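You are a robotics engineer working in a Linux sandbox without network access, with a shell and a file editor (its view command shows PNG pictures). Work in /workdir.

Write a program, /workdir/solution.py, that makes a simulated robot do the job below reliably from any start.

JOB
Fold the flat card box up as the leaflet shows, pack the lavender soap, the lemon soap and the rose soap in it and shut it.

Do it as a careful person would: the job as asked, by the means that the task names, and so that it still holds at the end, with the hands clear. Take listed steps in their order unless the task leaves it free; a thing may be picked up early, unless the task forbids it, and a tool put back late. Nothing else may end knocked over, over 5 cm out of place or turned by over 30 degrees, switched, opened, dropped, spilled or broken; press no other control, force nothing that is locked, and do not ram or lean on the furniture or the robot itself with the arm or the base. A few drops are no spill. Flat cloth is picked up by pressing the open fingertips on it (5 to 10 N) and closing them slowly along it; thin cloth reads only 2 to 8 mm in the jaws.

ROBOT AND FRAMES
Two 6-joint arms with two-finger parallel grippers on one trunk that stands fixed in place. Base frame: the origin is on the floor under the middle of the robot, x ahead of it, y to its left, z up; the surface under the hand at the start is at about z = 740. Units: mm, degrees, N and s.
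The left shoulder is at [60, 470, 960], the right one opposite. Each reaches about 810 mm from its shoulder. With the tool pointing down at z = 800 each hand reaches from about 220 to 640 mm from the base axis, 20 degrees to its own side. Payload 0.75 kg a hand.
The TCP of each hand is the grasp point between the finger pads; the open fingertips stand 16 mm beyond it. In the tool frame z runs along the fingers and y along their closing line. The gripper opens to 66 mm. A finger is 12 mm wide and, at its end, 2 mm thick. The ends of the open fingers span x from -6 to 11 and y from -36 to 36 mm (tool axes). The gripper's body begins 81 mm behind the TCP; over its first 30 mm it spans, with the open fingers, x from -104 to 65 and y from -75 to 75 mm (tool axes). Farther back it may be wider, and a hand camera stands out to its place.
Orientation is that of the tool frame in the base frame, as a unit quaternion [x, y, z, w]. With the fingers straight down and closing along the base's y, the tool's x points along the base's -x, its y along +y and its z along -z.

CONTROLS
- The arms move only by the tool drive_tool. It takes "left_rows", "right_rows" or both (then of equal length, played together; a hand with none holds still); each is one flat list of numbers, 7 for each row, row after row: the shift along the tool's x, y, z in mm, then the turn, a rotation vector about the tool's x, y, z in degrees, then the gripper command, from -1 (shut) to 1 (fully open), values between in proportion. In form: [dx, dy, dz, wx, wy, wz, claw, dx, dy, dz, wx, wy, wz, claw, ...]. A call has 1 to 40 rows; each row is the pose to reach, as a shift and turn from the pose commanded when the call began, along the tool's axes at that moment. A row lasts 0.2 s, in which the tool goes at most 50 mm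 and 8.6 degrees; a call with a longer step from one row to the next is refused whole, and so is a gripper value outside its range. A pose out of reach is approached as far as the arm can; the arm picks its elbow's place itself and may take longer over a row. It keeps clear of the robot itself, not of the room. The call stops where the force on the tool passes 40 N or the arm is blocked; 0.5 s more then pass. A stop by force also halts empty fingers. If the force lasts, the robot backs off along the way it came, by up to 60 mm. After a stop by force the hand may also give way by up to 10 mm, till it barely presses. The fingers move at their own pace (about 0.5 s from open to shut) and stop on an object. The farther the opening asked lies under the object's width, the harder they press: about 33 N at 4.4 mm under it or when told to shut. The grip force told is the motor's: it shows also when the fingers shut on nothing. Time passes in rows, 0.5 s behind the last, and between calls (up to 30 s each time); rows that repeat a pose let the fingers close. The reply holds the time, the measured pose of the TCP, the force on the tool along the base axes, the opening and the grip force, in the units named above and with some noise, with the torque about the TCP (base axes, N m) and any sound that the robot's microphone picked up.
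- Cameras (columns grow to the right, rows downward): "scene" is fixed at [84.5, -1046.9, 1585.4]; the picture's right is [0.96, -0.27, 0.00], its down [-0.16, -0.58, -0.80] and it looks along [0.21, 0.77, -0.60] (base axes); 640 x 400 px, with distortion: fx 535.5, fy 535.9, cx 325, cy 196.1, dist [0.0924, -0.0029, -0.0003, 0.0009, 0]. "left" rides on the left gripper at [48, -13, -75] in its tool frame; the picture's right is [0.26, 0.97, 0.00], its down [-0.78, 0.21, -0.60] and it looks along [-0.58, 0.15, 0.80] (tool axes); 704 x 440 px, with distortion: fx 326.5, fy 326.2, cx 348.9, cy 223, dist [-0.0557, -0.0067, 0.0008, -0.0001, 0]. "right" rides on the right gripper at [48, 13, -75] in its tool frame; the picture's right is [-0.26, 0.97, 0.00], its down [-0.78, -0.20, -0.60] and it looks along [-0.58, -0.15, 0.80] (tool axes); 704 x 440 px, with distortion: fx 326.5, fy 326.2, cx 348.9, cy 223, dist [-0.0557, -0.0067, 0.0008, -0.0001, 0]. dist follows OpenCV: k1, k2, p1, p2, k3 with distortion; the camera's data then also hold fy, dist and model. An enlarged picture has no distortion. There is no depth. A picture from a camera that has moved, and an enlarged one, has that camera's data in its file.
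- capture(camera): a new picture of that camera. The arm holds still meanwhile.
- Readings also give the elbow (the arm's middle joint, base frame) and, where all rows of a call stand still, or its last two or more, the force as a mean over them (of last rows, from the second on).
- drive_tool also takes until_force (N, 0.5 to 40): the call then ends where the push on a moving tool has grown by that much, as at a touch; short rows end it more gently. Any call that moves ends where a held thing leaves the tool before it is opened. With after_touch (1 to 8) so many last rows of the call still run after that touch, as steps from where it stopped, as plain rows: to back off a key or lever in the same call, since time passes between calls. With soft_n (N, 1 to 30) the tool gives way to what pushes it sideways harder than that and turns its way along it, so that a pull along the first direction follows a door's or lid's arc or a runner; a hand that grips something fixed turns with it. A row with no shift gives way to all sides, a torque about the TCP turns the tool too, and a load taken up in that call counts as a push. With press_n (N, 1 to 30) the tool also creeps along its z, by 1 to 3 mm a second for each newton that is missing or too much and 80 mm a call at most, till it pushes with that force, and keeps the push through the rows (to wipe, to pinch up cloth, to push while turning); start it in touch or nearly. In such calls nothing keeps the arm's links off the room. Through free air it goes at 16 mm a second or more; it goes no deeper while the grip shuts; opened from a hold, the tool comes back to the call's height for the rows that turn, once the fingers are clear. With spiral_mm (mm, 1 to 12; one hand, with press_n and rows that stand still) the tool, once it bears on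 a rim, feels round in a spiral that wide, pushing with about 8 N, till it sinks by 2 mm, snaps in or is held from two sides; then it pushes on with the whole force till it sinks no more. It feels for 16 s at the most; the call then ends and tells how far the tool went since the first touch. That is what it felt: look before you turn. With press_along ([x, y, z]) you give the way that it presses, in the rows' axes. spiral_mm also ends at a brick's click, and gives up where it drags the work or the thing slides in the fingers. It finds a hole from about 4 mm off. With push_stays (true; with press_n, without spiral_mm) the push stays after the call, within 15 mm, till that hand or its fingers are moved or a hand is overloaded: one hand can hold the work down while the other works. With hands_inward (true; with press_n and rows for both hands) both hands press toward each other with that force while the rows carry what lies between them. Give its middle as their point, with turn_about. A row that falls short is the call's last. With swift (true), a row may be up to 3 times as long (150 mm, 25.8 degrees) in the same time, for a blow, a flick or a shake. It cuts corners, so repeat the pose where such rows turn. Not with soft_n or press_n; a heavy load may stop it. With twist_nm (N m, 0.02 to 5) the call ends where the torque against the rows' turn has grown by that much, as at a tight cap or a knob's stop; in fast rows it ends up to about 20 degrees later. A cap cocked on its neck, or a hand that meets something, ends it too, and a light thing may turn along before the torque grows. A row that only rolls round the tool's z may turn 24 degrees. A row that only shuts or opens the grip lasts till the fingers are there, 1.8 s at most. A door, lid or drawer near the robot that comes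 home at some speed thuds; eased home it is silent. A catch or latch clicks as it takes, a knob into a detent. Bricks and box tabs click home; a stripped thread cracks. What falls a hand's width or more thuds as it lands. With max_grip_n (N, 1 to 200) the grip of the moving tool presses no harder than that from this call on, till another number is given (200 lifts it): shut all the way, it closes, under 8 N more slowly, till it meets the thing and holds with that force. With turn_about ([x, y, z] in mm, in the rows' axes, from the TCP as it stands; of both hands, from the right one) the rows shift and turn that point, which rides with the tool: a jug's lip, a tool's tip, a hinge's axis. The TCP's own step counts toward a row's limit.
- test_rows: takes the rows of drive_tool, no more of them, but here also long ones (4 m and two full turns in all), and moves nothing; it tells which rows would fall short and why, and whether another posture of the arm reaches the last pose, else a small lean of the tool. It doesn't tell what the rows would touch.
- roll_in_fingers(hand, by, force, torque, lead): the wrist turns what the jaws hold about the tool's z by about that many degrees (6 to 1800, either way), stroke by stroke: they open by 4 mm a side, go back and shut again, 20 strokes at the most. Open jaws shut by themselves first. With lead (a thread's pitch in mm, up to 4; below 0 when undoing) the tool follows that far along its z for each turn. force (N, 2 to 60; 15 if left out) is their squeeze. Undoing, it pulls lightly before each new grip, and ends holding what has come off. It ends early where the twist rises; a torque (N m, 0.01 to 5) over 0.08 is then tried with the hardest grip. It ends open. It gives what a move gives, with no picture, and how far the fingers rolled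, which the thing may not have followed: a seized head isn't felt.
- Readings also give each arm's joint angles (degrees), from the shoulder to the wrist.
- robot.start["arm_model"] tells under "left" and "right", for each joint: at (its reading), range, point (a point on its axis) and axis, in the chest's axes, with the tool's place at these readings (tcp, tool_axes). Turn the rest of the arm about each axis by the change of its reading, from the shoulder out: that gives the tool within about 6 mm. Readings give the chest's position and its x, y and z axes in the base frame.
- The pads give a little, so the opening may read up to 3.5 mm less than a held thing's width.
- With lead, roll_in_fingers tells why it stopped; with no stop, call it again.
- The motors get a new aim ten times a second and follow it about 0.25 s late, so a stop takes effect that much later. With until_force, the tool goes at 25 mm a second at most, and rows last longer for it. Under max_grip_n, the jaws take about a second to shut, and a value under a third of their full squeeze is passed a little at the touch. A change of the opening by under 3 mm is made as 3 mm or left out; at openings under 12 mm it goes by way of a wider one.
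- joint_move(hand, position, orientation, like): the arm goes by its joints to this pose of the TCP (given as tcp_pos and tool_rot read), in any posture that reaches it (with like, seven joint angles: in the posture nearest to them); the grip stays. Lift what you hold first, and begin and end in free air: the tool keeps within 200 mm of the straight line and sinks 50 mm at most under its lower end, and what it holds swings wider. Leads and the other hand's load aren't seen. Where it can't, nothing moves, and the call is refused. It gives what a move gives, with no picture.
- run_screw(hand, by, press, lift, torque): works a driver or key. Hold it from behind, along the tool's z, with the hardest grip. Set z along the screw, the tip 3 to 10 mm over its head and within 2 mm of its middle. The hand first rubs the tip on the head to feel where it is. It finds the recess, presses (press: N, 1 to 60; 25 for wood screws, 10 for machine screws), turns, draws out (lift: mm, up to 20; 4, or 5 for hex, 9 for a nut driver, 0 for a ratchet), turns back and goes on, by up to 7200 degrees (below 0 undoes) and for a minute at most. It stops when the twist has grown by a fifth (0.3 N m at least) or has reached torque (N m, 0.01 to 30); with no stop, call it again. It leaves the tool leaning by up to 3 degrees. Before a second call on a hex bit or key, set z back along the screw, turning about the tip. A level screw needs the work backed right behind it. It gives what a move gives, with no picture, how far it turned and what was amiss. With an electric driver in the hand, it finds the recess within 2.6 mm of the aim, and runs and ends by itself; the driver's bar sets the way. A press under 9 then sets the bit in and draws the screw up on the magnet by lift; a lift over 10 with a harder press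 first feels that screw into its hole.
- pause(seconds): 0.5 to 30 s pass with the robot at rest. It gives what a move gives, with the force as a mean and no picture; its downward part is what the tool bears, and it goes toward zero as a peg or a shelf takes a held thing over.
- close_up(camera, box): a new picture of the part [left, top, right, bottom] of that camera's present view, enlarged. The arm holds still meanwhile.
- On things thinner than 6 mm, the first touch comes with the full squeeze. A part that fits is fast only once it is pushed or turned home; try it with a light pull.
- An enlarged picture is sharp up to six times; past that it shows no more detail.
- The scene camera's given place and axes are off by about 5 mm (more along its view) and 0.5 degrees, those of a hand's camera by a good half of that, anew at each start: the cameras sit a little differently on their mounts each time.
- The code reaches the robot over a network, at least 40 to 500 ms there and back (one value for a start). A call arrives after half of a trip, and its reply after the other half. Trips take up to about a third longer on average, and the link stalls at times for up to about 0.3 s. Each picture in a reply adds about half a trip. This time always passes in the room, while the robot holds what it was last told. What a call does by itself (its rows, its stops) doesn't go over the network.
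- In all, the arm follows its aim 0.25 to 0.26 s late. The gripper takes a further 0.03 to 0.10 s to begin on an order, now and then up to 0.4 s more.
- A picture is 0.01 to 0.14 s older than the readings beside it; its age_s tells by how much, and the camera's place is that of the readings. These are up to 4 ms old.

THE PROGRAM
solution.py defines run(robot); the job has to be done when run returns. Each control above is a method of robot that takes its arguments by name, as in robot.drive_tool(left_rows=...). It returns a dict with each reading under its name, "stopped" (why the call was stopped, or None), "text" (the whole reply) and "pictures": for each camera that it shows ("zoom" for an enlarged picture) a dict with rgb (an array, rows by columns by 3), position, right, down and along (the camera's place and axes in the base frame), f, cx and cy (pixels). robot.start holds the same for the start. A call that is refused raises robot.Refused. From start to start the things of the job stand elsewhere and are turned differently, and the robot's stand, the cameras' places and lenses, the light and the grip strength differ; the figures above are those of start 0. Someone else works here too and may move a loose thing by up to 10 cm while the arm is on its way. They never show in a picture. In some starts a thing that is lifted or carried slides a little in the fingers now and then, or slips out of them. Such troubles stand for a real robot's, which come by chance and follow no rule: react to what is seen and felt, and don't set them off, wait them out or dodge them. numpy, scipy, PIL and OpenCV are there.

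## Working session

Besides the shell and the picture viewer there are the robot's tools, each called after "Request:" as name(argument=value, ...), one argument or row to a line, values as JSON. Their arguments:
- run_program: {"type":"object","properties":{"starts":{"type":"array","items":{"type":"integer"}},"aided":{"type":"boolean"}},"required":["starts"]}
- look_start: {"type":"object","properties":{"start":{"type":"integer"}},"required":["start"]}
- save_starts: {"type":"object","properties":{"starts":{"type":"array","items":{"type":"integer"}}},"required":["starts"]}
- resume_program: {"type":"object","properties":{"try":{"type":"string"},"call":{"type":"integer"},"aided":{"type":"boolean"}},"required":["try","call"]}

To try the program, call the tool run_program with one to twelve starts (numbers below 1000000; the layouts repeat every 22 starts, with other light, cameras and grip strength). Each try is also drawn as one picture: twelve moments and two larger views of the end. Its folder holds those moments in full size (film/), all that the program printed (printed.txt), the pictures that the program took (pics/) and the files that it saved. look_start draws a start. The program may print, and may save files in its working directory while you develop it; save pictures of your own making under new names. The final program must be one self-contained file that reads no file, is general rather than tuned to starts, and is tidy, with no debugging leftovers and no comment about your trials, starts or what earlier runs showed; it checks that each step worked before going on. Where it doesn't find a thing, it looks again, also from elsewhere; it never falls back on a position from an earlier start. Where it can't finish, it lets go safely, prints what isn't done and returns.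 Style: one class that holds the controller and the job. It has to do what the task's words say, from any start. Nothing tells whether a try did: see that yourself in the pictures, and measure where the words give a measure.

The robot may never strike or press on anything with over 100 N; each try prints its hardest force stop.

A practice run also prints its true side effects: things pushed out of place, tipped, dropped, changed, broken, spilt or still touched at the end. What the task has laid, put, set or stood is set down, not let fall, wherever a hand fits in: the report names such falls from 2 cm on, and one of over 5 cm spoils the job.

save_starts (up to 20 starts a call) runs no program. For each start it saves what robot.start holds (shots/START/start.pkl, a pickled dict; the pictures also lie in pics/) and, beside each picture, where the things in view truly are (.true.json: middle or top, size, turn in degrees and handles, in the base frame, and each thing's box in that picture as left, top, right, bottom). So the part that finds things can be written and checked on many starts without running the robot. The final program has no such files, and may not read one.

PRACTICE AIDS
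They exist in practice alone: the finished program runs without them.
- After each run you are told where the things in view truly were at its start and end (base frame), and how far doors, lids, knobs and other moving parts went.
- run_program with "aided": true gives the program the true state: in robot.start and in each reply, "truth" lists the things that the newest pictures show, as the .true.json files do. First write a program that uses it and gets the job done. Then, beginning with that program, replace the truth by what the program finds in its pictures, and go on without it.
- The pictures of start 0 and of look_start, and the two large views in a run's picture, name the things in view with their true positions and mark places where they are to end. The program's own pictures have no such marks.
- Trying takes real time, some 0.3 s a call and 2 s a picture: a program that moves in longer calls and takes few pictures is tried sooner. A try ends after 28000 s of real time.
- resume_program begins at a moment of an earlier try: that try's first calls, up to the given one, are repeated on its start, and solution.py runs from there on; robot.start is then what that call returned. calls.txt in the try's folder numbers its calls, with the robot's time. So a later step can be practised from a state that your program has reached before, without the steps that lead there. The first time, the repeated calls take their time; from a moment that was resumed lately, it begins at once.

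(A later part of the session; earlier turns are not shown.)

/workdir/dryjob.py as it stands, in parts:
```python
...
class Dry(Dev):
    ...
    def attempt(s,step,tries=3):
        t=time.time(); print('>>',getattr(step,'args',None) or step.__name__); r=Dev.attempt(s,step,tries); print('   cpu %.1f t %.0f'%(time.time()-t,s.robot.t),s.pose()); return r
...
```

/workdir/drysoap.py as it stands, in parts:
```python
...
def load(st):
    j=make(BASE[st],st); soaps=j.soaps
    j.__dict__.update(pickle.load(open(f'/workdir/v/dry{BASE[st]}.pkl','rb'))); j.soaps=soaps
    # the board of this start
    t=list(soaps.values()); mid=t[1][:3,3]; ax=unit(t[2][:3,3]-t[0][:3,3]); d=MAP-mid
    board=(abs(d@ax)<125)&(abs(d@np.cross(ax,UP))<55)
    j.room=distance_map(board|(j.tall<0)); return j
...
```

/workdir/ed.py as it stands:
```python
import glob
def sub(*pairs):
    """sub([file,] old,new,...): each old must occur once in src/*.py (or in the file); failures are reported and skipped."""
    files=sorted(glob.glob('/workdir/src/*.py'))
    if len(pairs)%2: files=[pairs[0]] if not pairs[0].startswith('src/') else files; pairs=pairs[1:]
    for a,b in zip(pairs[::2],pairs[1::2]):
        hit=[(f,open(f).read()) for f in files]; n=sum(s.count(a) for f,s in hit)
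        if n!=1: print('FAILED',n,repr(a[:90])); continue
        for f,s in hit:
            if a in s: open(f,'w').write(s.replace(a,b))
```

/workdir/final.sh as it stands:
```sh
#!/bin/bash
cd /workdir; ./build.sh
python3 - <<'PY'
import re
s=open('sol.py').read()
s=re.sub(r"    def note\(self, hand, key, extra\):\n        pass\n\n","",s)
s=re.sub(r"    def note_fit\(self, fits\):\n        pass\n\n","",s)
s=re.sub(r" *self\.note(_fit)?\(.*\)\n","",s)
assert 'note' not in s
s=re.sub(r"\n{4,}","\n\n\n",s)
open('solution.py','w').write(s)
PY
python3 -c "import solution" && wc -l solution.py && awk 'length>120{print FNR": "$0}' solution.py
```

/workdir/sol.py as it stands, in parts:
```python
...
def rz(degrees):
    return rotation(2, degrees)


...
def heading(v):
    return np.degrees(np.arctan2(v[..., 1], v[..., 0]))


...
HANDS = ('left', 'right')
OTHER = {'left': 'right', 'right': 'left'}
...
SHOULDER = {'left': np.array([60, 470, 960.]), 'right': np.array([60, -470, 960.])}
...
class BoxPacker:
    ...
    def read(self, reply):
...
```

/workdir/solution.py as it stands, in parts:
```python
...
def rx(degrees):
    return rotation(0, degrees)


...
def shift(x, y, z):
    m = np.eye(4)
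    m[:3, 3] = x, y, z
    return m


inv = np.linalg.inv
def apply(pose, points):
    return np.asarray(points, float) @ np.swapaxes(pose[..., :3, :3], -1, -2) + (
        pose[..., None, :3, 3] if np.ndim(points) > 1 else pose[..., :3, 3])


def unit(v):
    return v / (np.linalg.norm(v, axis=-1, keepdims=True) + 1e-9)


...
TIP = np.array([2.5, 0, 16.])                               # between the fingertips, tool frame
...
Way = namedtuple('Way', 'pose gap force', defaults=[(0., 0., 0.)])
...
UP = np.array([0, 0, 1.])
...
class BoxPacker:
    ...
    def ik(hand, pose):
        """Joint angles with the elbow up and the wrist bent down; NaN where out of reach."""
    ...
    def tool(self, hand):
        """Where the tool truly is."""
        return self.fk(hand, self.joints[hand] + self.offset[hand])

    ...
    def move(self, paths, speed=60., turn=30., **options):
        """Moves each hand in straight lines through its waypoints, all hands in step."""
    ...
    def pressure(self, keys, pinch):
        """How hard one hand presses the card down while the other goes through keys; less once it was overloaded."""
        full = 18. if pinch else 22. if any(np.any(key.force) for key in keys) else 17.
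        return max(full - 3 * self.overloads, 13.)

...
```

```bash
cd /workdir && cat > hf.py <<'E'
import pickle,sys,re,glob,numpy as np
np.set_printoptions(precision=0,suppress=True,linewidth=220)
from sol import *
for d in sorted(glob.glob('runs/083_*')+glob.glob('runs/079_*')):
    try: log=pickle.load(open(d+'/log.pkl','rb'))
    except Exception: continue
    txt=open(d+'/printed.txt').read()
    cks={int(a):int(b) for a,b in re.findall(r'checkpoint (\d+) call (\d+)',txt)}
    if 8 not in cks: continue
    a,b=cks[8],cks.get(9,len(log)-1)
    out=[]
    for n,k,r in log[a:b+1]:
        if n!='drive_tool' or not('left_rows' in k and 'right_rows' in k): continue
        h=min(HANDS,key=lambda h:r[h+'_tcp_pos'][2]+10*(r[h+'_opening']>2))
        F=np.array(r[h+'_contact_force']); P=np.array(r[h+'_tcp_pos']); R=rz(heading(P-SHOULDER[h]))[:3,:3]
        out.append((np.linalg.norm(F),*(F@R),P[2],r[h+'_joint angles'][3],r[h+'_joint angles'][5],np.linalg.norm(r[OTHER[h]+'_contact_force'])))
    o=np.array(out)
    if len(o): print(d[-12:],'|F|',o[:14,0],'first',o[0,1:4],'max',o[o[:,0].argmax(),1:4],'q3,q5',o[0,5:7],'dz',np.round(np.ptp(o[:8,4]),1))
E
python3 hf.py; sed -n 140,253p src/1_geo.py
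```

```text
def mirrored_pair(name, parent, hinge, head, outline):
    return {name + end: Panel(parent and parent.replace('*', end), (s * hinge[0], hinge[1]),
                              90 + s * (head - 90), [(s * x, y) for x, y in outline[::s]])
            for end, s in (('+', 1), ('-', -1))}


PANELS = {
    'floor': Panel(None, (0, 0), 0, both_halves([(91.5, -96.5), (91.5, 96.5)])),
    **mirrored_pair('side', 'floor', (91.5, 0), 0, [(91.5, -93), (139.2, -93), (139.2, 93), (91.5, 93)]),
    **mirrored_pair('front ear', 'side*', (115, 93), 90,
                    [(94.3, 93), (137.3, 93), (137.3, 133.3), (127.2, 153.2), (94.3, 153.2)]),
    **mirrored_pair('back ear', 'side*', (115, -93.5), -90,
                    [(94.3, -148), (127.3, -148), (137.3, -128), (137.3, -93), (94.3, -93)]),
    'front wall': Panel('floor', (0, 96.5), 90, both_halves([(92.5, 96.5), (92.5, 144.5)])),
    'wall top': Panel('front wall', (0, 144.5), 90, both_halves([(88.7, 144.5), (88.5, 151.5)])),
    'inner wall': Panel('wall top', (0, 151.5), 90, both_halves([
        (88.4, 151.5), (85.9, 197.3), (67.7, 197.3), (66, 200.3), (34, 200.3), (32.3, 197.3)])),
    'back wall': Panel('floor', (0, -96.5), -90, both_halves([(91.3, -145), (91.3, -96.5)])),
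    'lid': Panel('back wall', (0, -145), -90, both_halves([(87.5, -327), (87.5, -145)])),
    **mirrored_pair('wing', 'lid', (87.3, -240), 0,
                    [(87.5, -319.8), (126.7, -304.8), (126.7, -194.5), (121.8, -184), (116.1, -174),
                     (110, -165), (103, -157.2), (95, -151.9), (87.5, -150.3)]),
    'flap': Panel('lid', (0, -327), -90, both_halves([(70.3, -366.6), (81.5, -327)])),
}
NAMES = list(PANELS)
# A hinge's frame has x toward the panel's far edge and y along the crease.
HINGE = {n: shift(*p.hinge, CARD / 2) @ rz(p.heading) for n, p in PANELS.items()}
LOCAL = {n: apply(inv(HINGE[n]), [(x, y, CARD / 2) for x, y in p.outline]) for n, p in PANELS.items()}
LENGTH = {n: LOCAL[n][:, 0].max() for n in NAMES}
EXTENT = np.array([[LOCAL[n].min(0), LOCAL[n].max(0)] for n in NAMES])
LINK = {n: inv(HINGE[p.parent]) @ HINGE[n] for n, p in PANELS.items() if p.parent}
# Panels that hang on one another, and how much each crease bends while the first stays below ELASTIC degrees.
CHAINS = {'front wall': {'front wall': 1, 'wall top': .9, 'inner wall': .85},
          'back wall': {'back wall': 1, 'lid': .85, 'flap': .2}}
SIDES, WINGS, FRONT = ['side+', 'side-'], ['wing+', 'wing-'], list(CHAINS['front wall'])
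EARS = ['front ear+', 'front ear-', 'back ear+', 'back ear-']
LID = ['back wall', 'lid', *WINGS, 'flap']
ELASTIC = 12.
INNER_EDGE = 45.8       # the inner wall's length beside its tabs
SINGLE, DOUBLE = (1, 6), (6.5, 12.5)    # the jaws' opening on one panel and on the rolled front wall
FLOOR_SPOTS = list(product(range(-60, 61, 30), repeat=2))
FLAT_SPOTS = FLOOR_SPOTS + list(product(range(-60, 61, 30), (-120, 120, 165)))


def rim_samples():
    """Points along the panels' edges: panel number, point, direction along the edge and out of it."""
    found = []
    for number, name in enumerate(NAMES):
        for a, b in zip(LOCAL[name], np.roll(LOCAL[name], -1, 0)):
            along = unit(b - a)
            found += [(number, a + along * t, along, np.cross(along, [0, 0, 1]))
                      for t in np.arange(2.5, np.linalg.norm(b - a) - 2, 4)]
    return [np.array(column) for column in zip(*found)]


RIM_PANEL, RIM_POINT, RIM_ALONG, RIM_OUT = rim_samples()

# The soaps: their size, the board's thickness, how high they are lifted, and their places in the box.
SOAP, BOARD, LIFT = np.array([75, 46, 22.]), 10., 65.
SLOTS = [shift(x, y, CARD + SOAP[2]) @ rz(turn) for x, y, turn in (
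    (35, -41, 90), (-35, -41, 90), (0, 40, 0), (0, 45, 0), (-35, 36, 90), (35, 36, 90), (0, 36, 90), (0, -41, 90),
    (0, -42, 0), (45, -41, 90), (-45, -41, 90))]
# The colour of each soap's ends against its white band: the hue (a heading in the plane of red over
# green and blue over green), how far it may be off, its least strength and its least brightness.
HUES = {'lavender': (58, 28, .03, -.85), 'lemon': (-87, 19, .1, -.5), 'rose': (8, 34, .03, -.55)}

# A picture without distortion, its camera, and its pixels sorted by colour.
View = namedtuple('View', 'rgb lens pose warmth table card')
# A waypoint: the tool's pose, the opening, and the force that the fingertips are to exert.
Way = namedtuple('Way', 'pose gap force', defaults=[(0., 0., 0.)])
# A waypoint in the box's frame, with its speed (none: a rest), the hinges' angles there, the
# direction in which a lag is to be made up by more force, the limit of the jaws' squeeze, the angle
# by which the other hand tips the box forward meanwhile, whether that hand still holds the box, the
# range in which the jaws' opening has to lie, and the lag that tells of a jam.
Key = namedtuple('Key', 'pose gap force speed angles track squeeze tip held grip jam',
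                 defaults=[(0., 0., 0.), 60., {}, None, 200., 0., True, None, np.inf])
# A step: its optional lists of keys, each with the spots to hold the floor at (none: the box is held
# by a wall), the panels that move, and the hinges whose angles are in doubt if it fails.
Step = namedtuple('Step', 'options moving hinges')
# One way of doing a step: the working hand and its keys, and how the other hand holds the card.
Plan = namedtuple('Plan', 'margin hand keys hold pinch hinges', defaults=[0., None, None, None, False, ()])
UP = np.array([0, 0, 1.])


def tip_at(point, orientation, gap=0., finger=0):
    """The tool's pose that puts one fingertip (+1 or -1), or the spot between them, at a point."""
    pose = orientation.copy()
    pose[..., :3, 3] = point - orientation[..., :3, :3] @ (TIP + [0, finger * gap / 2, 0])
    return pose


# Ways to grip a soap, tilted along it and leaning across it, and how awkward each is.
GRIPS, GRIP_EFFORTS = map(np.array, zip(*[
    (rz(end) @ tip_at([0, 0, 6.5 + abs(lean) / 4 - SOAP[2]], rx(lean) @ pointing(0, tilt, flip)), tilt + 3 * abs(lean))
    for tilt, lean, end, flip in product((0, 14, 25, 34), (0, 7, -7, 13, -13), (0, 180), (0, 180))]))
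STEEP, BACKED = GRIPS[GRIP_EFFORTS == 0], shift(0, 0, -65)


class Trouble(Exception):
    """A step could not be made as planned."""


class NoPath(Trouble):
    """A hand cannot get to where it is wanted."""


class Jam(Trouble):
    """A panel does not follow the hand that folds it."""


EMPTY_SEARCH = ValueError, IndexError       # what numpy raises where no pose or no pixel is left to choose from
```

```bash
cd /workdir && grep -n checkpoint runs/083_start179/log.txt | head -20; sed -i "s#/printed.txt#/log.txt#" hf.py; python3 hf.py
```

```text
7:checkpoint 1 call 45 t 134.3
15:checkpoint 2 call 71 t 194.2
25:checkpoint 3 call 105 t 276.1
32:checkpoint 4 call 119 t 328.7
39:checkpoint 5 call 131 t 368.6
46:checkpoint 6 call 143 t 407.8
55:checkpoint 7 call 162 t 463.4
63:checkpoint 8 call 189 t 519.9
71:checkpoint 9 call 214 t 575.2
79:checkpoint 10 call 237 t 635.5
86:checkpoint 11 call 248 t 684.1
96:checkpoint 12 call 271 t 761.7
103:checkpoint 13 call 279 t 791.0
124:checkpoint 14 call 323 t 896.8
133:checkpoint 15 call 354 t 986.3
079_start158 |F| [27. 27. 25. 25. 27. 27. 25. 25. 26.] first [-2. -3. 27.] max [-2. -3. 27.] q3,q5 [99. 27.] dz 0.0
079_start161 |F| [25. 24. 27. 24. 25. 27. 27. 27. 27.] first [-2. -0. 25.] max [ 1. -0. 27.] q3,q5 [125.  29.] dz 0.4
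079_start163 |F| [26. 28. 25. 24. 27. 27. 28. 28. 27.] first [-3. -2. 26.] max [ 2. -0. 28.] q3,q5 [109.  26.] dz 0.1
079_start168 |F| [28. 29. 27. 27. 26. 27. 26. 27. 27.] first [ 1. -2. 28.] max [ 4. -1. 29.] q3,q5 [94. 44.] dz 0.1
079_start170 |F| [28. 28. 25. 27. 29. 28. 29. 29. 29.] first [-5. -3. 28.] max [-2. -1. 29.] q3,q5 [110.  33.] dz 0.1
079_start172 |F| [25. 26. 26. 27. 28. 28. 27. 27. 27.] first [-4. -2. 24.] max [ 5.  1. 28.] q3,q5 [93. 48.] dz 0.1
079_start173 |F| [27. 26. 26. 29. 29. 25. 26. 25. 25.] first [-0. -1. 27.] max [ 2. -1. 29.] q3,q5 [73. 58.] dz 0.1
079_start174 |F| [27. 27. 26. 27. 27. 26. 27. 27. 27.] first [-1. -3. 26.] max [-0. -1. 27.] q3,q5 [109.  26.] dz 0.1
079_start175 |F| [27. 24. 26. 25. 25. 24. 26. 25. 27.] first [-1. -2. 27.] max [-1. -2. 27.] q3,q5 [84. 48.] dz 0.1
083_start179 |F| [29. 27. 28. 27. 27. 27. 27. 27. 27. 27. 26. 26. 26. 27.] first [ 1. -2. 29.] max [ 1. -2. 29.] q3,q5 [66. 73.] dz 0.1
083_start181 |F| [28. 27. 28. 27. 27. 28. 28. 27. 28. 28. 27. 26. 27. 29.] first [-2. -2. 28.] max [-2. -0. 29.] q3,q5 [93. 40.] dz 0.1
083_start182 |F| [26. 27. 25. 27. 27. 27. 27. 28. 27. 26. 26. 26. 26. 25.] first [-5. -4. 25.] max [-0. -1. 28.] q3,q5 [110.  42.] dz 0.0
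083_start185 |F| [30. 31. 32. 35. 32. 32. 30. 31. 30. 32. 30. 29. 30. 31.] first [-4. -2. 30.] max [-10.   1.  33.] q3,q5 [99. 49.] dz 0.1
083_start186 |F| [31. 29. 29. 33. 31. 30. 31. 31. 29. 30. 30. 29. 29. 30.] first [-11.  -1.  29.] max [-9. -1. 32.] q3,q5 [118.  36.] dz 0.1
083_start187 |F| [26. 25. 27. 27. 27. 26. 26. 26. 26. 26. 25. 25. 25. 26.] first [-4.  1. 25.] max [-6.  1. 26.] q3,q5 [114.  38.] dz 0.2
083_start188 |F| [27. 29. 25. 26. 24. 28. 28. 28. 28. 28. 27. 27. 26. 29.] first [-1. -2. 27.] max [-0.  1. 29.] q3,q5 [123.  32.] dz 0.2
083_start191 |F| [24. 25. 25. 26. 25. 26. 25. 25. 25. 24. 23. 24. 25. 26.] first [-6. -2. 23.] max [-0.  1. 26.] q3,q5 [115.  36.] dz 0.0
083_start194 |F| [28. 28. 25. 27. 26. 26. 27. 27. 27. 28. 26. 26. 26. 27.] first [-7. -1. 27.] max [-1.  0. 28.] q3,q5 [104.  31.] dz 0.3
083_start196 |F| [28. 29. 30. 29. 32. 30. 30. 31. 31. 30. 30. 30. 30. 30.] first [-6. -3. 27.] max [ 1. -1. 32.] q3,q5 [101.  39.] dz 0.1
```

```bash
cd /workdir && grep -h . runs/089_start227/printed.txt runs/089_start237/printed.txt runs/086_start203/printed.txt | cut -c1-120; grep -c Trouble runs/08[469]_*/printed.txt | grep -v ':0'; cat > hf2.py <<'E'
import pickle,sys,re,glob,numpy as np
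np.set_printoptions(precision=0,suppress=True,linewidth=220)
from sol import *
for d in sorted(glob.glob('runs/083_*')+glob.glob('runs/079_*')):
    try: log=pickle.load(open(d+'/log.pkl','rb'))
    except Exception: continue
    txt=open(d+'/log.txt').read()
    cks=[int(b) for a,b in re.findall(r'checkpoint (\d+) call (\d+)',txt)]
    best={};stops=[]
    for i,(n,k,r) in enumerate(log):
        st=int(np.searchsorted(cks,i))
        if r.get('stopped') and 'left the tool' not in r['stopped']: stops.append((st,r['stopped'][:50]))
        if n!='drive_tool' or not('left_rows' in k and 'right_rows' in k): continue
        h=min(HANDS,key=lambda h:np.ptp(np.reshape(k[h+'_rows'],(-1,7))[:,:3],axis=0).max()+50*(r[h+'_opening']>13))
        best.setdefault(st,[]).append(np.linalg.norm(r[h+'_contact_force']))
    print(d[-12:],' '.join('%d:%.0f-%.0f'%(s,v[0],max(v)) for s,v in best.items()),stops)
E
python3 hf2.py
```

```text
Trouble: the side- has come to only -2 degrees
Trouble: stopped in row 2 (left hand): the force on the tool passed its limit at 40 N (the readings are from after the s
Trouble: stopped in row 4 (left hand): the force on the tool passed its limit at 40 N (the readings are from after the s
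Trouble: stopped in row 3 (left hand): the force on the tool passed its limit at 40 N (the readings are from after the s
Trouble: stopped in row 2 (right hand): the force on the tool passed its limit at 40 N (the readings are from after the 
Trouble: there is no place for the box where the hands can work on it
The box is folded, packed and shut.
Trouble: the side- has come to only 19 degrees
Trouble: the box has left its place
The box is folded, packed and shut.
Trouble: stopped in row 12 (right hand): the force on the tool passed its limit at 40 N (the readings are from after the
Trouble: stopped in row 13 (right hand): the force on the tool passed its limit at 40 N (the readings are from after the
Trouble: stopped in row 13 (right hand): the force on the tool passed its limit at 40 N (the readings are from after the
The box is folded, packed and shut.
runs/084_start200/printed.txt:6
runs/084_start205/printed.txt:1
runs/084_start206/printed.txt:1
runs/084_start213/printed.txt:1
runs/086_start203/printed.txt:3
runs/086_start207/printed.txt:1
runs/086_start212/printed.txt:1
runs/089_start227/printed.txt:6
runs/089_start231/printed.txt:8
runs/089_start234/printed.txt:1
runs/089_start237/printed.txt:2
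079_start158 1:25-30 2:25-27 3:25-26 4:26-27 5:26-26 6:26-27 7:26-30 8:27-27 9:26-27 10:13-24 11:16-17 12:15-17 13:17-17 15:21-22 []
079_start159 1:24-33 2:26-31 3:28-28 4:25-25 []
079_start161 1:25-30 2:26-29 3:26-26 4:24-25 5:28-28 6:23-25 7:26-31 8:25-27 9:27-28 10:11-21 11:18-19 12:21-21 13:21-22 []
079_start163 1:22-29 2:26-28 3:27-27 4:29-29 5:26-26 6:28-29 7:27-30 8:26-28 9:28-28 10:12-22 11:20-20 12:22-23 13:22-23 []
079_start166 1:23-29 2:27-32 3:25-25 4:25-25 5:26-26 [(5, 'stopped in row 16 (right hand): the force on the t'), (5, 'stopped in row 12 (right hand): the force on the t'), (5, 'stopped in row 11 (right hand): the force on the t'), (5, 'stopped in row 13 (right hand): the force on the t')]
079_start168 1:24-27 2:30-30 3:27-27 4:27-27 5:27-27 6:26-27 7:27-31 8:28-29 9:28-28 10:13-23 11:18-18 12:23-23 13:23-23 15:21-23 []
079_start169 1:23-31 2:25-28 3:27-29 4:29-30 5:30-30 [(5, 'stopped in row 16 (right hand): the force on the t'), (5, 'stopped in row 17 (right hand): the force on the t')]
079_start170 1:25-29 2:25-28 3:28-28 4:27-27 5:28-28 6:26-28 7:25-27 8:28-29 9:25-25 10:13-23 11:19-20 12:21-23 13:22-22 15:22-24 []
079_start172 1:25-31 2:26-26 3:29-29 4:27-27 5:25-27 6:27-28 7:26-28 8:25-28 9:26-27 10:13-24 11:17-18 12:17-18 13:18-18 15:22-25 [(15, 'stopped in row 3 (right hand): the force on the to'), (15, 'stopped in row 3 (right hand): the force on the to')]
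079_start173 1:21-28 2:26-28 3:27-29 4:28-28 5:28-28 6:27-28 7:27-30 8:27-29 9:27-29 10:13-24 11:18-18 12:18-18 13:19-19 15:22-22 []
079_start174 1:31-35 2:25-26 3:27-28 4:26-27 5:28-29 6:27-28 7:26-29 8:27-27 9:5-5 [(9, 'stopped in row 7 (left hand): the force on the too'), (9, 'stopped in row 7 (left hand): the force on the too'), (9, 'stopped in row 7 (left hand): the force on the too')]
079_start175 1:28-34 2:25-30 3:25-25 4:25-27 5:29-29 6:26-26 7:26-30 8:27-27 9:26-26 10:12-22 11:19-20 12:22-22 13:21-21 15:22-22 []
083_start179 1:28-29 2:25-30 3:26-26 4:27-27 5:30-30 6:30-30 7:25-30 8:29-29 9:13-24 10:19-19 11:22-22 12:20-21 14:20-20 []
083_start181 1:24-26 2:23-26 3:26-27 4:26-28 5:26-26 6:27-27 7:26-31 8:28-29 9:12-21 10:18-19 11:21-21 12:22-22 14:22-23 []
083_start182 1:26-39 2:28-31 3:24-25 4:27-27 5:25-26 6:26-27 7:28-30 8:26-28 9:12-22 10:19-19 11:19-19 12:20-20 14:21-21 []
083_start183  []
083_start185 1:24-30 2:33-33 3:28-29 4:29-30 5:28-30 6:28-28 7:28-30 8:30-35 9:13-21 10:16-17 11:19-19 12:17-17 14:22-24 []
083_start186 1:22-33 2:27-28 3:27-27 4:25-26 5:3-25 6:26-27 7:23-29 8:31-33 9:13-21 10:18-19 11:23-24 12:22-22 14:22-23 [(5, 'stopped in row 9 (right hand): the force on the to')]
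083_start187 1:27-33 2:28-28 3:25-25 4:26-26 5:22-23 6:28-29 7:29-34 8:26-27 9:11-24 10:21-22 11:21-21 12:20-22 14:21-21 []
083_start188 1:25-36 2:25-28 3:23-23 4:23-23 5:23-23 6:3-28 7:26-28 8:27-29 9:14-24 10:22-22 11:21-21 12:20-20 14:23-23 [(6, 'stopped in row 8 (right hand): the force on the to')]
083_start191 1:24-30 2:26-30 3:27-28 4:27-28 5:26-27 6:24-25 7:25-30 8:24-26 9:15-20 10:18-19 11:24-24 12:23-23 14:23-23 []
083_start193  []
083_start194 1:25-30 2:24-25 3:27-29 4:30-30 5:30-30 6:25-27 7:28-29 8:28-28 9:13-23 10:19-19 11:25-25 12:23-23 14:23-25 []
083_start196 1:29-31 2:24-27 3:27-27 4:26-26 5:28-28 6:27-27 7:30-34 8:28-32 9:12-21 10:19-19 11:22-23 12:22-22 14:22-23 []
```

```bash
cd /workdir && cat src/6_move.py src/7_pack.py src/8_shut.py
```

```text
    # ------------------------------------------------------------------ moving the box

    def wall_grips(self, walls=NAMES):
        """Poses, in the box's frame, in which the jaws take an upright wall from above."""
        spots = {name: (25, 0) for name in SIDES if name in walls and abs(self.angles[name] - 90) < 20}
        if self.angles['inner wall'] > 80:
            spots = {'front wall': (18, 3.5), **spots}
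        return np.array([tip_at(apply(self.crease(name) @ ry(-self.angles[name]), [height, along, inward]),
                                self.crease(name) @ ry(90 - self.angles[name]) @ rx(sway) @ pointing(180, 0, flip))
                         for (name, (height, inward)), sway, along, flip in product(
                             spots.items(), (0, -18, 18, -36, 36), (0, -35, 35, -60, 60), (90, -90))])

    def way_to(self, goal):
        """A hand and its pose on the card that can take the box to a goal: by a wall, or else by pressing."""
        boxes, best = [blend(self.box, goal, t) for t in np.linspace(0, 1, 17)], (3., None, None)
        if min(map(self.card_room, boxes[1:])) < min(7, self.card_room(self.box) - 1):
            return None
        grips = self.wall_grips()
        for hand in HANDS:
            poses = grips if len(grips) else inv(self.box) @ self.presses(hand, self.box, [(0, 0)], 200, tilt=20)
            if len(poses):
                margin = np.min([self.postures(hand, box @ poses, 36 * bool(len(grips)), np.zeros(3),
                                               self.panel_frames(box), 14)[2]
                                 for box in boxes[::4]], axis=0).clip(max=10)
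                best = max(best, (margin.max(), hand, poses[margin.argmax()]), key=lambda way: way[0])
        return best[1:] if best[1] else None

    def carry(self, hand, grip, goal):
        """Takes the box to a new place by one of its walls."""
        self.pinch(hand, grip)
        self.move({hand: [Way(shift(0, 0, 2) @ blend(self.box, goal, t) @ grip, 0) for t in np.linspace(0, 1, 5)]
                   + [Way(goal @ grip, 0)]}, speed=70, turn=15)
        self.box = goal
        self.let_go()

    def drag(self, hand, hold, wanted, force):
        """Presses the fingertips on a thing and shifts it; returns how far they got."""
        self.press(hand, hold, force)
        start, pull = apply(self.tool(hand), TIP), np.zeros(3)
        for attempt in range(4):
            lag = (start + wanted - apply(self.tool(hand), TIP)) * [1, 1, 0]
            if np.linalg.norm(lag) < 5:
                break
            pull += .3 * force * unit(lag) if attempt == 0 else .15 * lag.clip(-12, 12)
            self.move({hand: [Way(shift(*wanted) @ self.box @ hold, 0, pull - force * UP)]}, speed=40)
        moved = (apply(self.tool(hand), TIP) - start) * [1, 1, 0]
        self.let_go()
        return moved

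    def slide(self, hand, hold, goal):
        """Pushes the flat blank to a new place."""
        self.box = shift(*self.drag(hand, hold, (goal - self.box)[:3, 3], 12.)) @ self.box

    def places(self):
        """Poses that the box might be given, those that suit both arms first."""
        now = heading(self.box[:3, 0])
        turns = now + np.arange(-48, 49, 12) if len(self.wall_grips()) else [now]
        found = np.array(list(product(range(250, 470, 15), range(-240, 121, 20), turns)), float)
        found += self.random.uniform(-1, 1, 3) * [7, 10, 6 * (len(turns) > 1)] * bool(self.again)
        effort = (np.linalg.norm((found - [350, -20, 0]) * [1, 1, 2.5], axis=1)
                  + np.linalg.norm((found - [*self.box[:2, 3], now]) * [1, 1, 2.5], axis=1) / 2)
        return (shift(x, y, self.box[2, 3]) @ rz(turn) for x, y, turn in found[effort.argsort()])

    def arrange(self, planner, step):
        """Plans a step, and first moves the box if the step cannot be done where it lies."""
        for least in (3, 3, 2, 1):
            plan = planner(self.box, step)
            if plan.margin > least:
                return plan
            found, tried = [], 0
            for goal in self.places():
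                if self.card_room(goal) > max(12 - 2 * self.again, 6):
                    margin, tried = planner(goal, step).margin, tried + 1
                    if margin > max(4 - self.again, 2) and (way := self.way_to(goal)):
                        found.append((margin, goal, way))
                    if found and found[-1][0] >= 10 or len(found) > 12 or tried > 400:
                        break
            if not found:
                break
            _, goal, (hand, pose) = max(found, key=lambda option: option[0])
            self.let_go()
            self.park(OTHER[hand])
            (self.carry if len(self.wall_grips()) else self.slide)(hand, pose, goal)
            self.look(hand)
        raise Trouble('there is no place for the box where the hands can work on it')

    # ------------------------------------------------------------------ the soaps

    def soap_scores(self, view, name, poses):
        """How well a view shows a soap whose top lies in these poses: by its outline and its ends' hue.

        The hue is taken against the white band. A soap that is overexposed to nearly white is known
        only by lying where it was last seen."""
        light = np.log(view.rgb + 4)

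        def colours(points):
            pixels = np.round(self.project(view.lens, view.pose, apply(poses, points))).astype(int)
            return light[pixels[..., 1].clip(0, len(light) - 1), pixels[..., 0].clip(0, light.shape[1] - 1)]

        outline = np.array([(x, y, 0) for x in (-30, -15, 0, 15, 30) for y in (-23, 23)]
                           + [(x, y, 0) for x in (-37.5, 37.5) for y in (-15, 0, 15)])
        outward = np.trunc(outline / SOAP * 2)
        facing = apply(inv(poses), view.pose[:3, 3]) @ outward.T > abs(outline * outward).sum(1) + 15
        foot = outline - facing[..., None] * SOAP[2] * UP
        within = colours(foot + np.where(facing[..., None], 4 * UP - outward, -2.5 * outward))
        contrast = np.linalg.norm(within - colours(foot + 2.5 * outward), axis=-1)
        band = colours([(x, y, 0) for x in (-14, 0, 14) for y in (-18, -10, 10, 18)])
        white = np.sort(band, 1)[:, 6:].mean(1)
        hue, tolerance, strength, darkest = HUES[name]
        score = np.tanh(contrast / .35).mean(1) * np.clip(2.2 - 4 * (white - np.sort(band, 1)[:, 2]).max(1), 0, 1)
        strayed = np.linalg.norm((poses - self.soaps.get(name, np.inf))[:, :2, 3], axis=1)
        glare = (white.min(1) > np.log(253)) & (strayed < 35)
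        for side in (-1, 1):
            ends = colours([(side * x, y, 0) for x in (24, 29, 34) for y in (-17, 0, 17)]) - white[:, None]
            tints = ends[..., ::2] - ends[..., 1:2]
            fitting = (np.clip((tolerance - abs((heading(tints) - hue + 180) % 360 - 180)) / 8, 0, 1)
                       * np.clip(np.linalg.norm(tints, axis=-1) / strength, 0, 1) * (ends[..., 1] > darkest))
            bleached = glare[:, None] & (ends.min(-1) > -.13)
            score *= np.minimum(np.maximum(fitting, .75 * bleached).mean(1) * 1.3, 1)
        return score

    def find_soaps(self, view, base=BOARD):
        """The poses of the tops of the soaps that a view shows, if they lie so high above the table."""
        grey = np.median(view.rgb[view.table], 0) if view.table.any() else 128
        red, green, blue = np.moveaxis(view.rgb / grey, -1, 0)
        pale = (green > .85) & (red > 1.02 * green) & (blue > 1.04 * green)
        points = MAP.reshape(-1, 3) * [1, 1, 0] + (self.box[2, 3] + base + SOAP[2]) * UP
        points = points[(self.sample(pale, self.project(view.lens, view.pose, points)) > .5)
                        & (self.lookup(self.tall, points) > 0) & (self.lookup(self.top, points) > -30)]
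        rough = np.tile(rz(np.arange(0, 180, 10)), (len(points), 1, 1))
        rough[:, :3, 3] = np.repeat(points, 18, 0)
        nudges = [np.array([shift(x, y, 0) @ rz(turn) for x, y, turn in product(np.arange(-2, 3) * step, repeat=3)])
                  for step in (1.6, .8, .4)]
        found, soaps = [], {}
        for name in HUES if len(points) else ():
            poses = rough
            for kept, nudge in zip((12, 3, 1), nudges):
                poses = poses[self.soap_scores(view, name, poses).argsort()[-kept:]]
                poses = (poses[:, None] @ nudge).reshape(-1, 4, 4)
            scores = self.soap_scores(view, name, poses)
            found.append((scores.max(), name, poses[scores.argmax()]))
        for score, name, pose in sorted(found, key=lambda soap: -soap[0]):
            if score > .55 and all(np.linalg.norm((pose - other)[:3, 3]) > 35 for other in soaps.values()):
                soaps[name] = pose
        return soaps

    def in_box(self, point):
        return (abs(apply(inv(self.box), point)[:2]) < 75).all()

    def soaps_in(self, view):
        """The soaps that a view shows, each at the height of what it lies on: the box, the table or the board."""
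        high, low, soaps = self.find_soaps(view), self.find_soaps(view, CARD / 2), {}
        for name, top in {**low, **high}.items():
            ring = apply(top, [(x, y, -SOAP[2]) for x, y in product((-30, 0, 30), (-33, 33))])
            bare = self.sample(view.table, self.project(view.lens, view.pose, ring)).mean() > .6
            if name in (likely := low if bare or self.in_box(top[:3, 3]) else high):
                soaps[name] = likely[name]
        return soaps

    def see_soap(self, view, name):
        """Notes where a hand's view shows a soap, and the others that are still to pack; tells whether it does."""
        soaps = self.soaps_in(view)
        self.soaps.update({other: top for other, top in soaps.items()
                           if other == name or other not in self.packed and not self.in_box(top[:3, 3])})
        return name in soaps

    def seek_soap(self, name):
        """Looks for a soap where it was last seen, where the scene camera shows it, by the others, and all round."""
        def places():
            if name in self.soaps:
                yield self.soaps[name][:3, 3]
                del self.soaps[name]
            self.park(*HANDS)
            if name in (soaps := self.soaps_in(self.capture('scene'))):
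                yield self.soaps.setdefault(name, soaps[name])[:3, 3]
                del self.soaps[name]
            yield from [top[:3, 3] for top in self.soaps.values()]
            yield from apply(self.box, [(x, y, 30) for y in (0, 200, 360) for x in (0, 170, -170)])

        for place in places():
            if place[0] < PLATE_FRONT or self.lookup(self.top, place[None])[0] < -60:
                continue
            inside = self.in_box(place)
            hand = self.looker if inside else self.nearest_hand(place)
            self.park(OTHER[hand])
            square = place + np.array([(x, y, 0) for x, y in product(range(-80, 81, 40), repeat=2)])
            view = self.view_from(hand, np.vstack([square, self.outer_rim()[::3]]) if inside else square,
                                  lambda eyes: 2 * unit(eyes - place)[:, 2], near=190, far=290)
            if inside:
                self.locate(view)
            if self.see_soap(view, name):
                return
        raise Trouble(f'the {name} soap is not to be seen')

    @staticmethod
    def nearest_hand(point):
        return min(HANDS, key=lambda hand: np.linalg.norm(point - SHOULDER[hand]))

    def grip_margins(self, hand, poses, gap, box, name):
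        """The margins that poses at a soap leave, and those straight above them."""
        q, _, margin = self.postures(hand, np.array([poses, shift(0, 0, LIFT) @ poses]), gap, np.zeros(3),
                                     self.panel_frames(box), 10)
        centres, radii = self.spheres(hand, np.nan_to_num(q), gap)
        for other in self.other_soaps(box, name):
            margin = np.minimum(margin, (self.off_soap(other, centres) - radii).min(-1) + 2)
        return margin.min(0)

    def other_soaps(self, box, name):
        return [pose for other, pose in self.soaps.items() if other != name] + [box @ p for p in self.packed.values()]

    def soap_room(self, top, box, name):
        """How far a soap in this pose would keep from the others."""
        outline = apply(top, [(x, y, -10) for x, y in product(np.linspace(-37, 37, 7), (-23, 0, 23))])
        return min([self.off_soap(other, outline).min() for other in self.other_soaps(box, name)], default=99)

    def soap_plan(self, box, name):
        """The steepest grip with which a hand can take a soap to a free slot of the box; its keys are the two poses."""
        top, best = self.soaps[name], (-np.inf, Plan())
        slots = [slot for least in (15, 11, 7) for slot in box @ SLOTS if self.soap_room(slot, box, name) > least]
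        slots = slots[:max(2 - len(self.packed), 1) + self.again]
        for hand in HANDS:
            taking = np.minimum(self.grip_margins(hand, top @ GRIPS, OPEN, box, name),
                                self.postures(hand, top @ GRIPS @ BACKED, OPEN, np.zeros(3), self.panel_frames(box))[2])
            for slot, turn in product(slots if taking.max() > 0 else (), (0, 180)):
                margin = np.minimum(taking, self.grip_margins(hand, slot @ rz(turn) @ GRIPS, SOAP[1] - 4, box, name))
                merit = np.where(margin > 0, 10 * np.minimum(margin, 6) - GRIP_EFFORTS, -np.inf)
                i = merit.argmax()
                if merit[i] > best[0]:
                    best = merit[i], Plan(margin[i], hand, (GRIPS[i], rz(turn) @ GRIPS[i]), inv(box) @ slot)
        return best[1]

    def draw_soap(self, name):
        """Draws a soap with a fingertip to where it can be gripped from above; tells whether there was such a way."""
        top = self.soaps[name]
        middle, least = top[:3, 3], min(8, self.soap_room(top, self.box, name) - 2)
        for turn, far, hand in product((90, -90, None), range(30, 260, 15), HANDS):
            outward = heading(middle - SHOULDER[hand])
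            way = (rz(outward + 180) if turn is None else top @ rz(turn))[:3, 0]
            steps = [shift(*way * far * t) for t in np.linspace(0, 1, 7)]
            if (self.grip_margins(hand, steps[-1] @ top @ STEEP, OPEN, self.box, name).max() > 12
                    and np.linalg.norm((middle + way * far - SHOULDER[hand])[:2]) < 570
                    and min(self.soap_room(step @ top, self.box, name) for step in steps) > least):
                poses = np.array([tip_at(middle, pointing(outward + sway, tilt, roll)) for tilt, sway, roll in
                                  product(range(0, 43, 6), (0, 20, -20, 40, -40, 120, -120), (90, -90))])
                margin = np.min([self.grip_margins(hand, step @ poses, 0, self.box, name) for step in steps], axis=0)
                if margin.max() > 3:
                    self.park(OTHER[hand])
                    moved = self.drag(hand, inv(self.box) @ poses[margin.clip(max=10).argmax()], way * far, 4.)
                    self.soaps[name] = shift(*moved) @ top
                    return True
        return False

    def set_down(self, hand, pose):
        """Carries the held soap to a pose, lowers it till it bears, and lets go of it."""
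        gap, above = self.gap[hand], shift(0, 0, LIFT) @ pose
        self.travel(hand, Way(above, gap))
        if self.reply[hand + '_opening'] < SOAP[1] - 6:
            self.load = None
            raise Trouble('the soap has slipped out')
        self.move({hand: [Way(shift(0, 0, 8) @ pose, gap)]})
        self.move({hand: [Way(pose, gap), Way(pose, gap, -4 * UP), Way(pose, gap)]}, speed=15)
        if self.tool(hand)[2, 3] > pose[2, 3] + 14:
            self.move({hand: [Way(above, gap)]})
            raise Trouble('something lies where the soap is to go')
        self.load = None
        self.move({hand: [Way(pose, SOAP[1] + 8)] * 2 + [Way(above, SOAP[1] + 8)]})

    def fetch_soap(self, name):
        """Takes a soap to a slot of the box, unless a last look shows that it has been moved."""
        plan, top, gap = self.arrange(self.soap_plan, name), self.soaps[name], SOAP[1] - 10
        hand = plan.hand
        self.park(OTHER[hand])
        if self.looker != hand:
            self.look(hand)
        self.travel(hand, Way(top @ plan.keys[0] @ BACKED, OPEN))
        if not self.see_soap(self.capture(hand), name):
            return
        seen = min((self.soaps[name] @ rz(turn) for turn in (0, 180)), key=lambda pose: abs(pose - top).sum())
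        if np.linalg.norm(to_vector(inv(top) @ seen)) > 10:
            return
        take, put = seen @ plan.keys[0], self.box @ plan.hold @ plan.keys[1]
        self.move({hand: [Way(take @ shift(0, 0, -30), OPEN), Way(take, OPEN)]})
        self.move({hand: [Way(take, gap)] * 4}, max_grip_n=200)
        if abs(self.reply[hand + '_opening'] - SOAP[1]) > 5:
            self.move({hand: [Way(take, OPEN), Way(shift(0, 0, LIFT) @ take, OPEN)]})
            raise Trouble(f'the {name} soap is not between the fingers')
        del self.soaps[name]
        self.load = hand, take
        self.move({hand: [Way(shift(0, 0, LIFT) @ take, gap)]})
        self.set_down(hand, put)
        self.soaps[name] = self.box @ plan.hold

    def pack(self, name):
        """Works a soap toward the box till it is seen lying in it."""
        for _ in range(6):
            self.seek_soap(name)
            top = self.soaps[name]
            corners = apply(inv(self.box) @ top, [(x, y, 0) for x, y in product(*zip(-SOAP[:2] / 2, SOAP[:2] / 2))])
            if (abs(corners[:, :2]) < 102).all():
                self.packed[name] = inv(self.box) @ self.soaps.pop(name)
                return
            steep = max(self.grip_margins(hand, top @ STEEP, OPEN, self.box, name).max() for hand in HANDS)
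            if steep >= 8 or self.soap_plan(self.box, name).margin > 3 or not self.draw_soap(name):
                self.fetch_soap(name)
        raise Trouble(f'the {name} soap does not get into the box')

    # ------------------------------------------------------------------ shutting the lid

    def tuck_path(self, hand, box, drop=0.):
        """The best path, with its margin, on which a fingertip pushes the hanging flap in behind the front wall."""
        corners = (135, 105), (104, 80 - drop), (75, 77 - drop), (78, 58), (112, 68), (135, 105)
        paths = np.array([[tip_at([along, y, z], HINGE['front wall'] @ rx(sway) @ pointing(180, lean, flip))
                           for y, z in corners] for lean, sway, along, flip in product(
                               (45, 52, 36), (0, 20, -20, 35, -35), (0, 30, -30), (90, -90))])
        panels = self.panel_frames(box, **{'back wall': 90, 'lid': 77, 'flap': 108})
        margins = self.postures(hand, box @ paths, 0, np.zeros(3), panels, 10)[2].min(1).clip(max=6)
        return margins.max(), paths[margins.argmax()]

    def lid_plan(self, box, step):
        plan = self.best_plan(box, step)
        if not plan.hand:
            return plan
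        return plan._replace(margin=min(plan.margin, 2 * self.tuck_path(OTHER[plan.hand], box)[0]))

    def tuck_flap(self, hand, box, raised, lowered, drop):
        """Pushes the flap in while the other hand lowers the lid; goes deeper as long as the flap lands on the wall."""
        other, forward = OTHER[hand], box[:3, 1]
        raised, lowered = (Way(self.box @ key.pose, 0, box[:3, :3] @ key.force + forward) for key in (raised, lowered))
        for depth in (0, 4, 8):
            path = box @ shift(0, -depth, 0) @ self.tuck_path(hand, box, drop)[1]
            push = -(2 + depth / 4) * forward
            self.travel(hand, Way(path[0], 0))
            self.move({hand: [Way(path[1], 0)]})
            self.move({hand: [Way(path[2], 0, push)]}, speed=20)
            self.move({hand: [Way(path[3], 0, push)], other: [lowered]}, speed=15)
            lag = (self.tool(other) - lowered.pose)[2, 3]
            self.move({hand: [Way(pose, 0) for pose in path[4:]]})
            if lag < 6:
                return
            self.move({other: [raised]}, speed=20)
            drop = max(drop, 10)
        raise Trouble('the flap does not go in behind the front wall')

    def swing_lid(self):
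        """Swings the lid over with one hand, tucks the flap in with the other, and presses the lid home."""
        plan = self.arrange(self.lid_plan, Step(self.lid_options(), LID, LID[:2]))
        held_at, drop = self.box, np.clip(3 * (self.angles['back wall'] + self.angles['lid'] - 163), 0, 17)
        self.perform(plan._replace(keys=plan.keys[:-7]))
        self.tuck_flap(OTHER[plan.hand], held_at, *plan.keys[-8:-6], drop)
        self.follow(plan.hand, plan.keys[-6:])
        self.park(OTHER[plan.hand])
        return plan.hand
```

```bash
cd /workdir && python3 - <<'E'
from ed import sub
sub('''        """How hard one hand presses the card down while the other goes through keys; less once it was overloaded."""
        full = 18. if pinch else 22. if any(np.any(key.force) for key in keys) else 17.
''','''        """How hard one hand presses the card down while the other goes through keys; less once it was overloaded."""
        full = 18. if pinch else 22. if any(np.any(key.force[:2]) for key in keys) else 17.
''')
sub('''        self.watched, pressure = False, self.pressure(keys, self.pinching[other])
        for key, following in zip(keys, keys[1:] + [None]):
''','''        self.watched = False
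        for number, (key, following) in enumerate(zip(keys, keys[1:] + [None])):
''')
sub('''                braces.append(Way(pivot @ rx(-key.tip) @ inv(pivot) @ self.holding[other], 0,
''','''                pressure = self.pressure(keys[number:], self.pinching[other])
                braces.append(Way(pivot @ rx(-key.tip) @ inv(pivot) @ self.holding[other], 0,
''')
sub('''        """Takes a free hand that is close to something a little way back or up, whichever the arm can do."""
        pose, gap = self.tool(hand), max(self.gap[hand], 30)
        here = self.ik(hand, pose)
''','''        """Takes a free hand that is close to something back or up, whichever the arm can do, and out of the box."""
        pose, gap = self.tool(hand), max(self.gap[hand], 30)
        here, far = self.ik(hand, pose), max(45, self.box[2, 3] + 80 - apply(pose, TIP)[2])
''')
sub('''            ways = np.array([pose @ shift(0, 0, -45), shift(0, 0, 45) @ pose,
                             shift(*45 * unit(unit(SHOULDER[hand] - pose[:3, 3]) + UP)) @ pose])
''','''            ways = np.array([pose @ shift(0, 0, -far), shift(0, 0, far) @ pose,
                             shift(*far * unit(unit(SHOULDER[hand] - pose[:3, 3]) + UP)) @ pose])
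''')
sub('''        """Takes the hands off the work, the one that holds the card last, puts a held soap back, and parks them."""
        waiting''','''        """Takes the hands off the work, the one that holds the card last, puts a held soap back, and parks them.

        A stop leaves the holding hand slack, so it presses anew first: else the other might lift the box."""
        for hand, pose in self.holding.items():
            with suppress(Trouble):
                if not self.pinching[hand] and not any(self.force[hand]):
                    self.move({hand: [Way(pose, 0, -13 * UP)]}, speed=15)
        waiting''')
sub('def attempt(self, step, tries=8):','def attempt(self, step, tries=10):')
E
./final.sh; diff sol_088.py solution.py; cat dryjob.py | head -80
```

```text
1842 solution.py
887c887
<         full = 18. if pinch else 22. if any(np.any(key.force) for key in keys) else 17.
---
>         full = 18. if pinch else 22. if any(np.any(key.force[:2]) for key in keys) else 17.
1029,1030c1029,1030
<         self.watched, pressure = False, self.pressure(keys, self.pinching[other])
<         for key, following in zip(keys, keys[1:] + [None]):
---
>         self.watched = False
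>         for number, (key, following) in enumerate(zip(keys, keys[1:] + [None])):
1041a1042
>                 pressure = self.pressure(keys[number:], self.pinching[other])
1775c1776
<         """Takes a free hand that is close to something a little way back or up, whichever the arm can do."""
---
>         """Takes a free hand that is close to something back or up, whichever the arm can do, and out of the box."""
1777c1778
<         here = self.ik(hand, pose)
---
>         here, far = self.ik(hand, pose), max(45, self.box[2, 3] + 80 - apply(pose, TIP)[2])
1779,1780c1780,1781
<             ways = np.array([pose @ shift(0, 0, -45), shift(0, 0, 45) @ pose,
<                              shift(*45 * unit(unit(SHOULDER[hand] - pose[:3, 3]) + UP)) @ pose])
---
>             ways = np.array([pose @ shift(0, 0, -far), shift(0, 0, far) @ pose,
>                              shift(*far * unit(unit(SHOULDER[hand] - pose[:3, 3]) + UP)) @ pose])
1786c1787,1793
<         """Takes the hands off the work, the one that holds the card last, puts a held soap back, and parks them."""
---
>         """Takes the hands off the work, the one that holds the card last, puts a held soap back, and parks them.
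> 
>         A stop leaves the holding hand slack, so it presses anew first: else the other might lift the box."""
>         for hand, pose in self.holding.items():
>             with suppress(Trouble):
>                 if not self.pinching[hand] and not any(self.force[hand]):
>                     self.move({hand: [Way(pose, 0, -13 * UP)]}, speed=15)
1797c1804
<     def attempt(self, step, tries=8):
---
>     def attempt(self, step, tries=10):
"""Whole job against a kinematic stand-in (perfect folds), to find planning failures. usage: dryjob.py start [dx dy]"""
import sys,os,json; sys.path.insert(0,'/workdir')
from feas import *
import devj
class Refused(Exception): pass
class Fake:
    Refused=Refused
    def __init__(s): s.start={'time_s':0}; s.t=0; s.j=None; s.log=[0]
    def reply(s):
        s.log.append(0)
        r={'time_s':round(s.t,1),'stopped':None,'pictures':{}}
        for h in HANDS:
            q=s.j.aim[h]; M=s.j.fk(h,q); r[h+'_joint angles']=list(np.insert(q,2,0)); r[h+'_tcp_pos']=M[:3,3]; r[h+'_tool_rot']=Rotation.from_matrix(M[:3,:3]).as_quat(); r[h+'_contact_force']=[0,0,0]; r[h+'_opening']=45 if s.j.gap[h]==36 else s.j.gap[h]; r[h+'_grip_force']=0
        return r
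    def drive_tool(s,**k): s.t+=.9+.2*max(len(k.get(h+'_rows',[])) for h in HANDS)/7; return s.reply()
    def joint_move(s,**k): return s.reply()
    def pause(s,seconds): s.t+=seconds; return s.reply()
class Dry(Dev):
    def capture(s,c): s.robot.t+=.5
    def locate(s,v,h=()): return True
    def check_grip(s,*a): s.clicks=2
    def note(s,*a): pass
    def see_soap(s,v,name):
        s.soaps.setdefault(name,s.lastsoap); return True
    def seek_soap(s,name): s.lastsoap=s.soaps[name]; Dev.seek_soap(s,name)
    def perform(s,p): print(p.hinges,end=' '); descr(s,p); Dev.perform(s,p)
    def get_bearings(s): pass
    def attempt(s,step,tries=3):
        t=time.time(); print('>>',getattr(step,'args',None) or step.__name__); r=Dev.attempt(s,step,tries); print('   cpu %.1f t %.0f'%(time.time()-t,s.robot.t),s.pose()); return r
def true_soaps(st):
    t=json.load(open(f'/workdir/shots/{st}/pics/000_scene.true.json')); t=t if isinstance(t,list) else t['things']
    return {x['name'].split()[0]:shift(*x['centre'][:2],774.)@rz(x['yaw']) for x in t if x['name'].endswith(' soap')},[x for x in t if x['name']=='flat card box'][0]
def make(base,st=None):
    f=Fake(); j=Dry.restore(f,f'027_start{base}/cal'); f.j=j; j.holding={}; fixmap(j); j.clicks=0; j.watched=False; j.order=list(HUES)
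    a,b=j.lookup(j.tall,apply(j.box,[0,-85,0])+np.multiply.outer([100,-100],np.eye(2,3))); j.lean=.47*np.r_[unit(b-a),0]
    j.soaps,b=true_soaps(st or base); j.box=shift(*b['centre'][:2],j.box[2,3])@rz(b['yaw']+180)
    top=cv2.fillConvexPoly(np.zeros(j.room.shape,np.uint8),cv2.convexHull(np.argwhere(j.room>0)[:,::-1].astype(np.int32)),1)>0
    j.top,j.room=distance_map(~top),distance_map(top&(j.room<0)&(MAP[...,0]>186)); j.folded=set(); j.doubtful=(); return j
if __name__=='__main__':
    make(*map(int,sys.argv[1:])).do_job()
```

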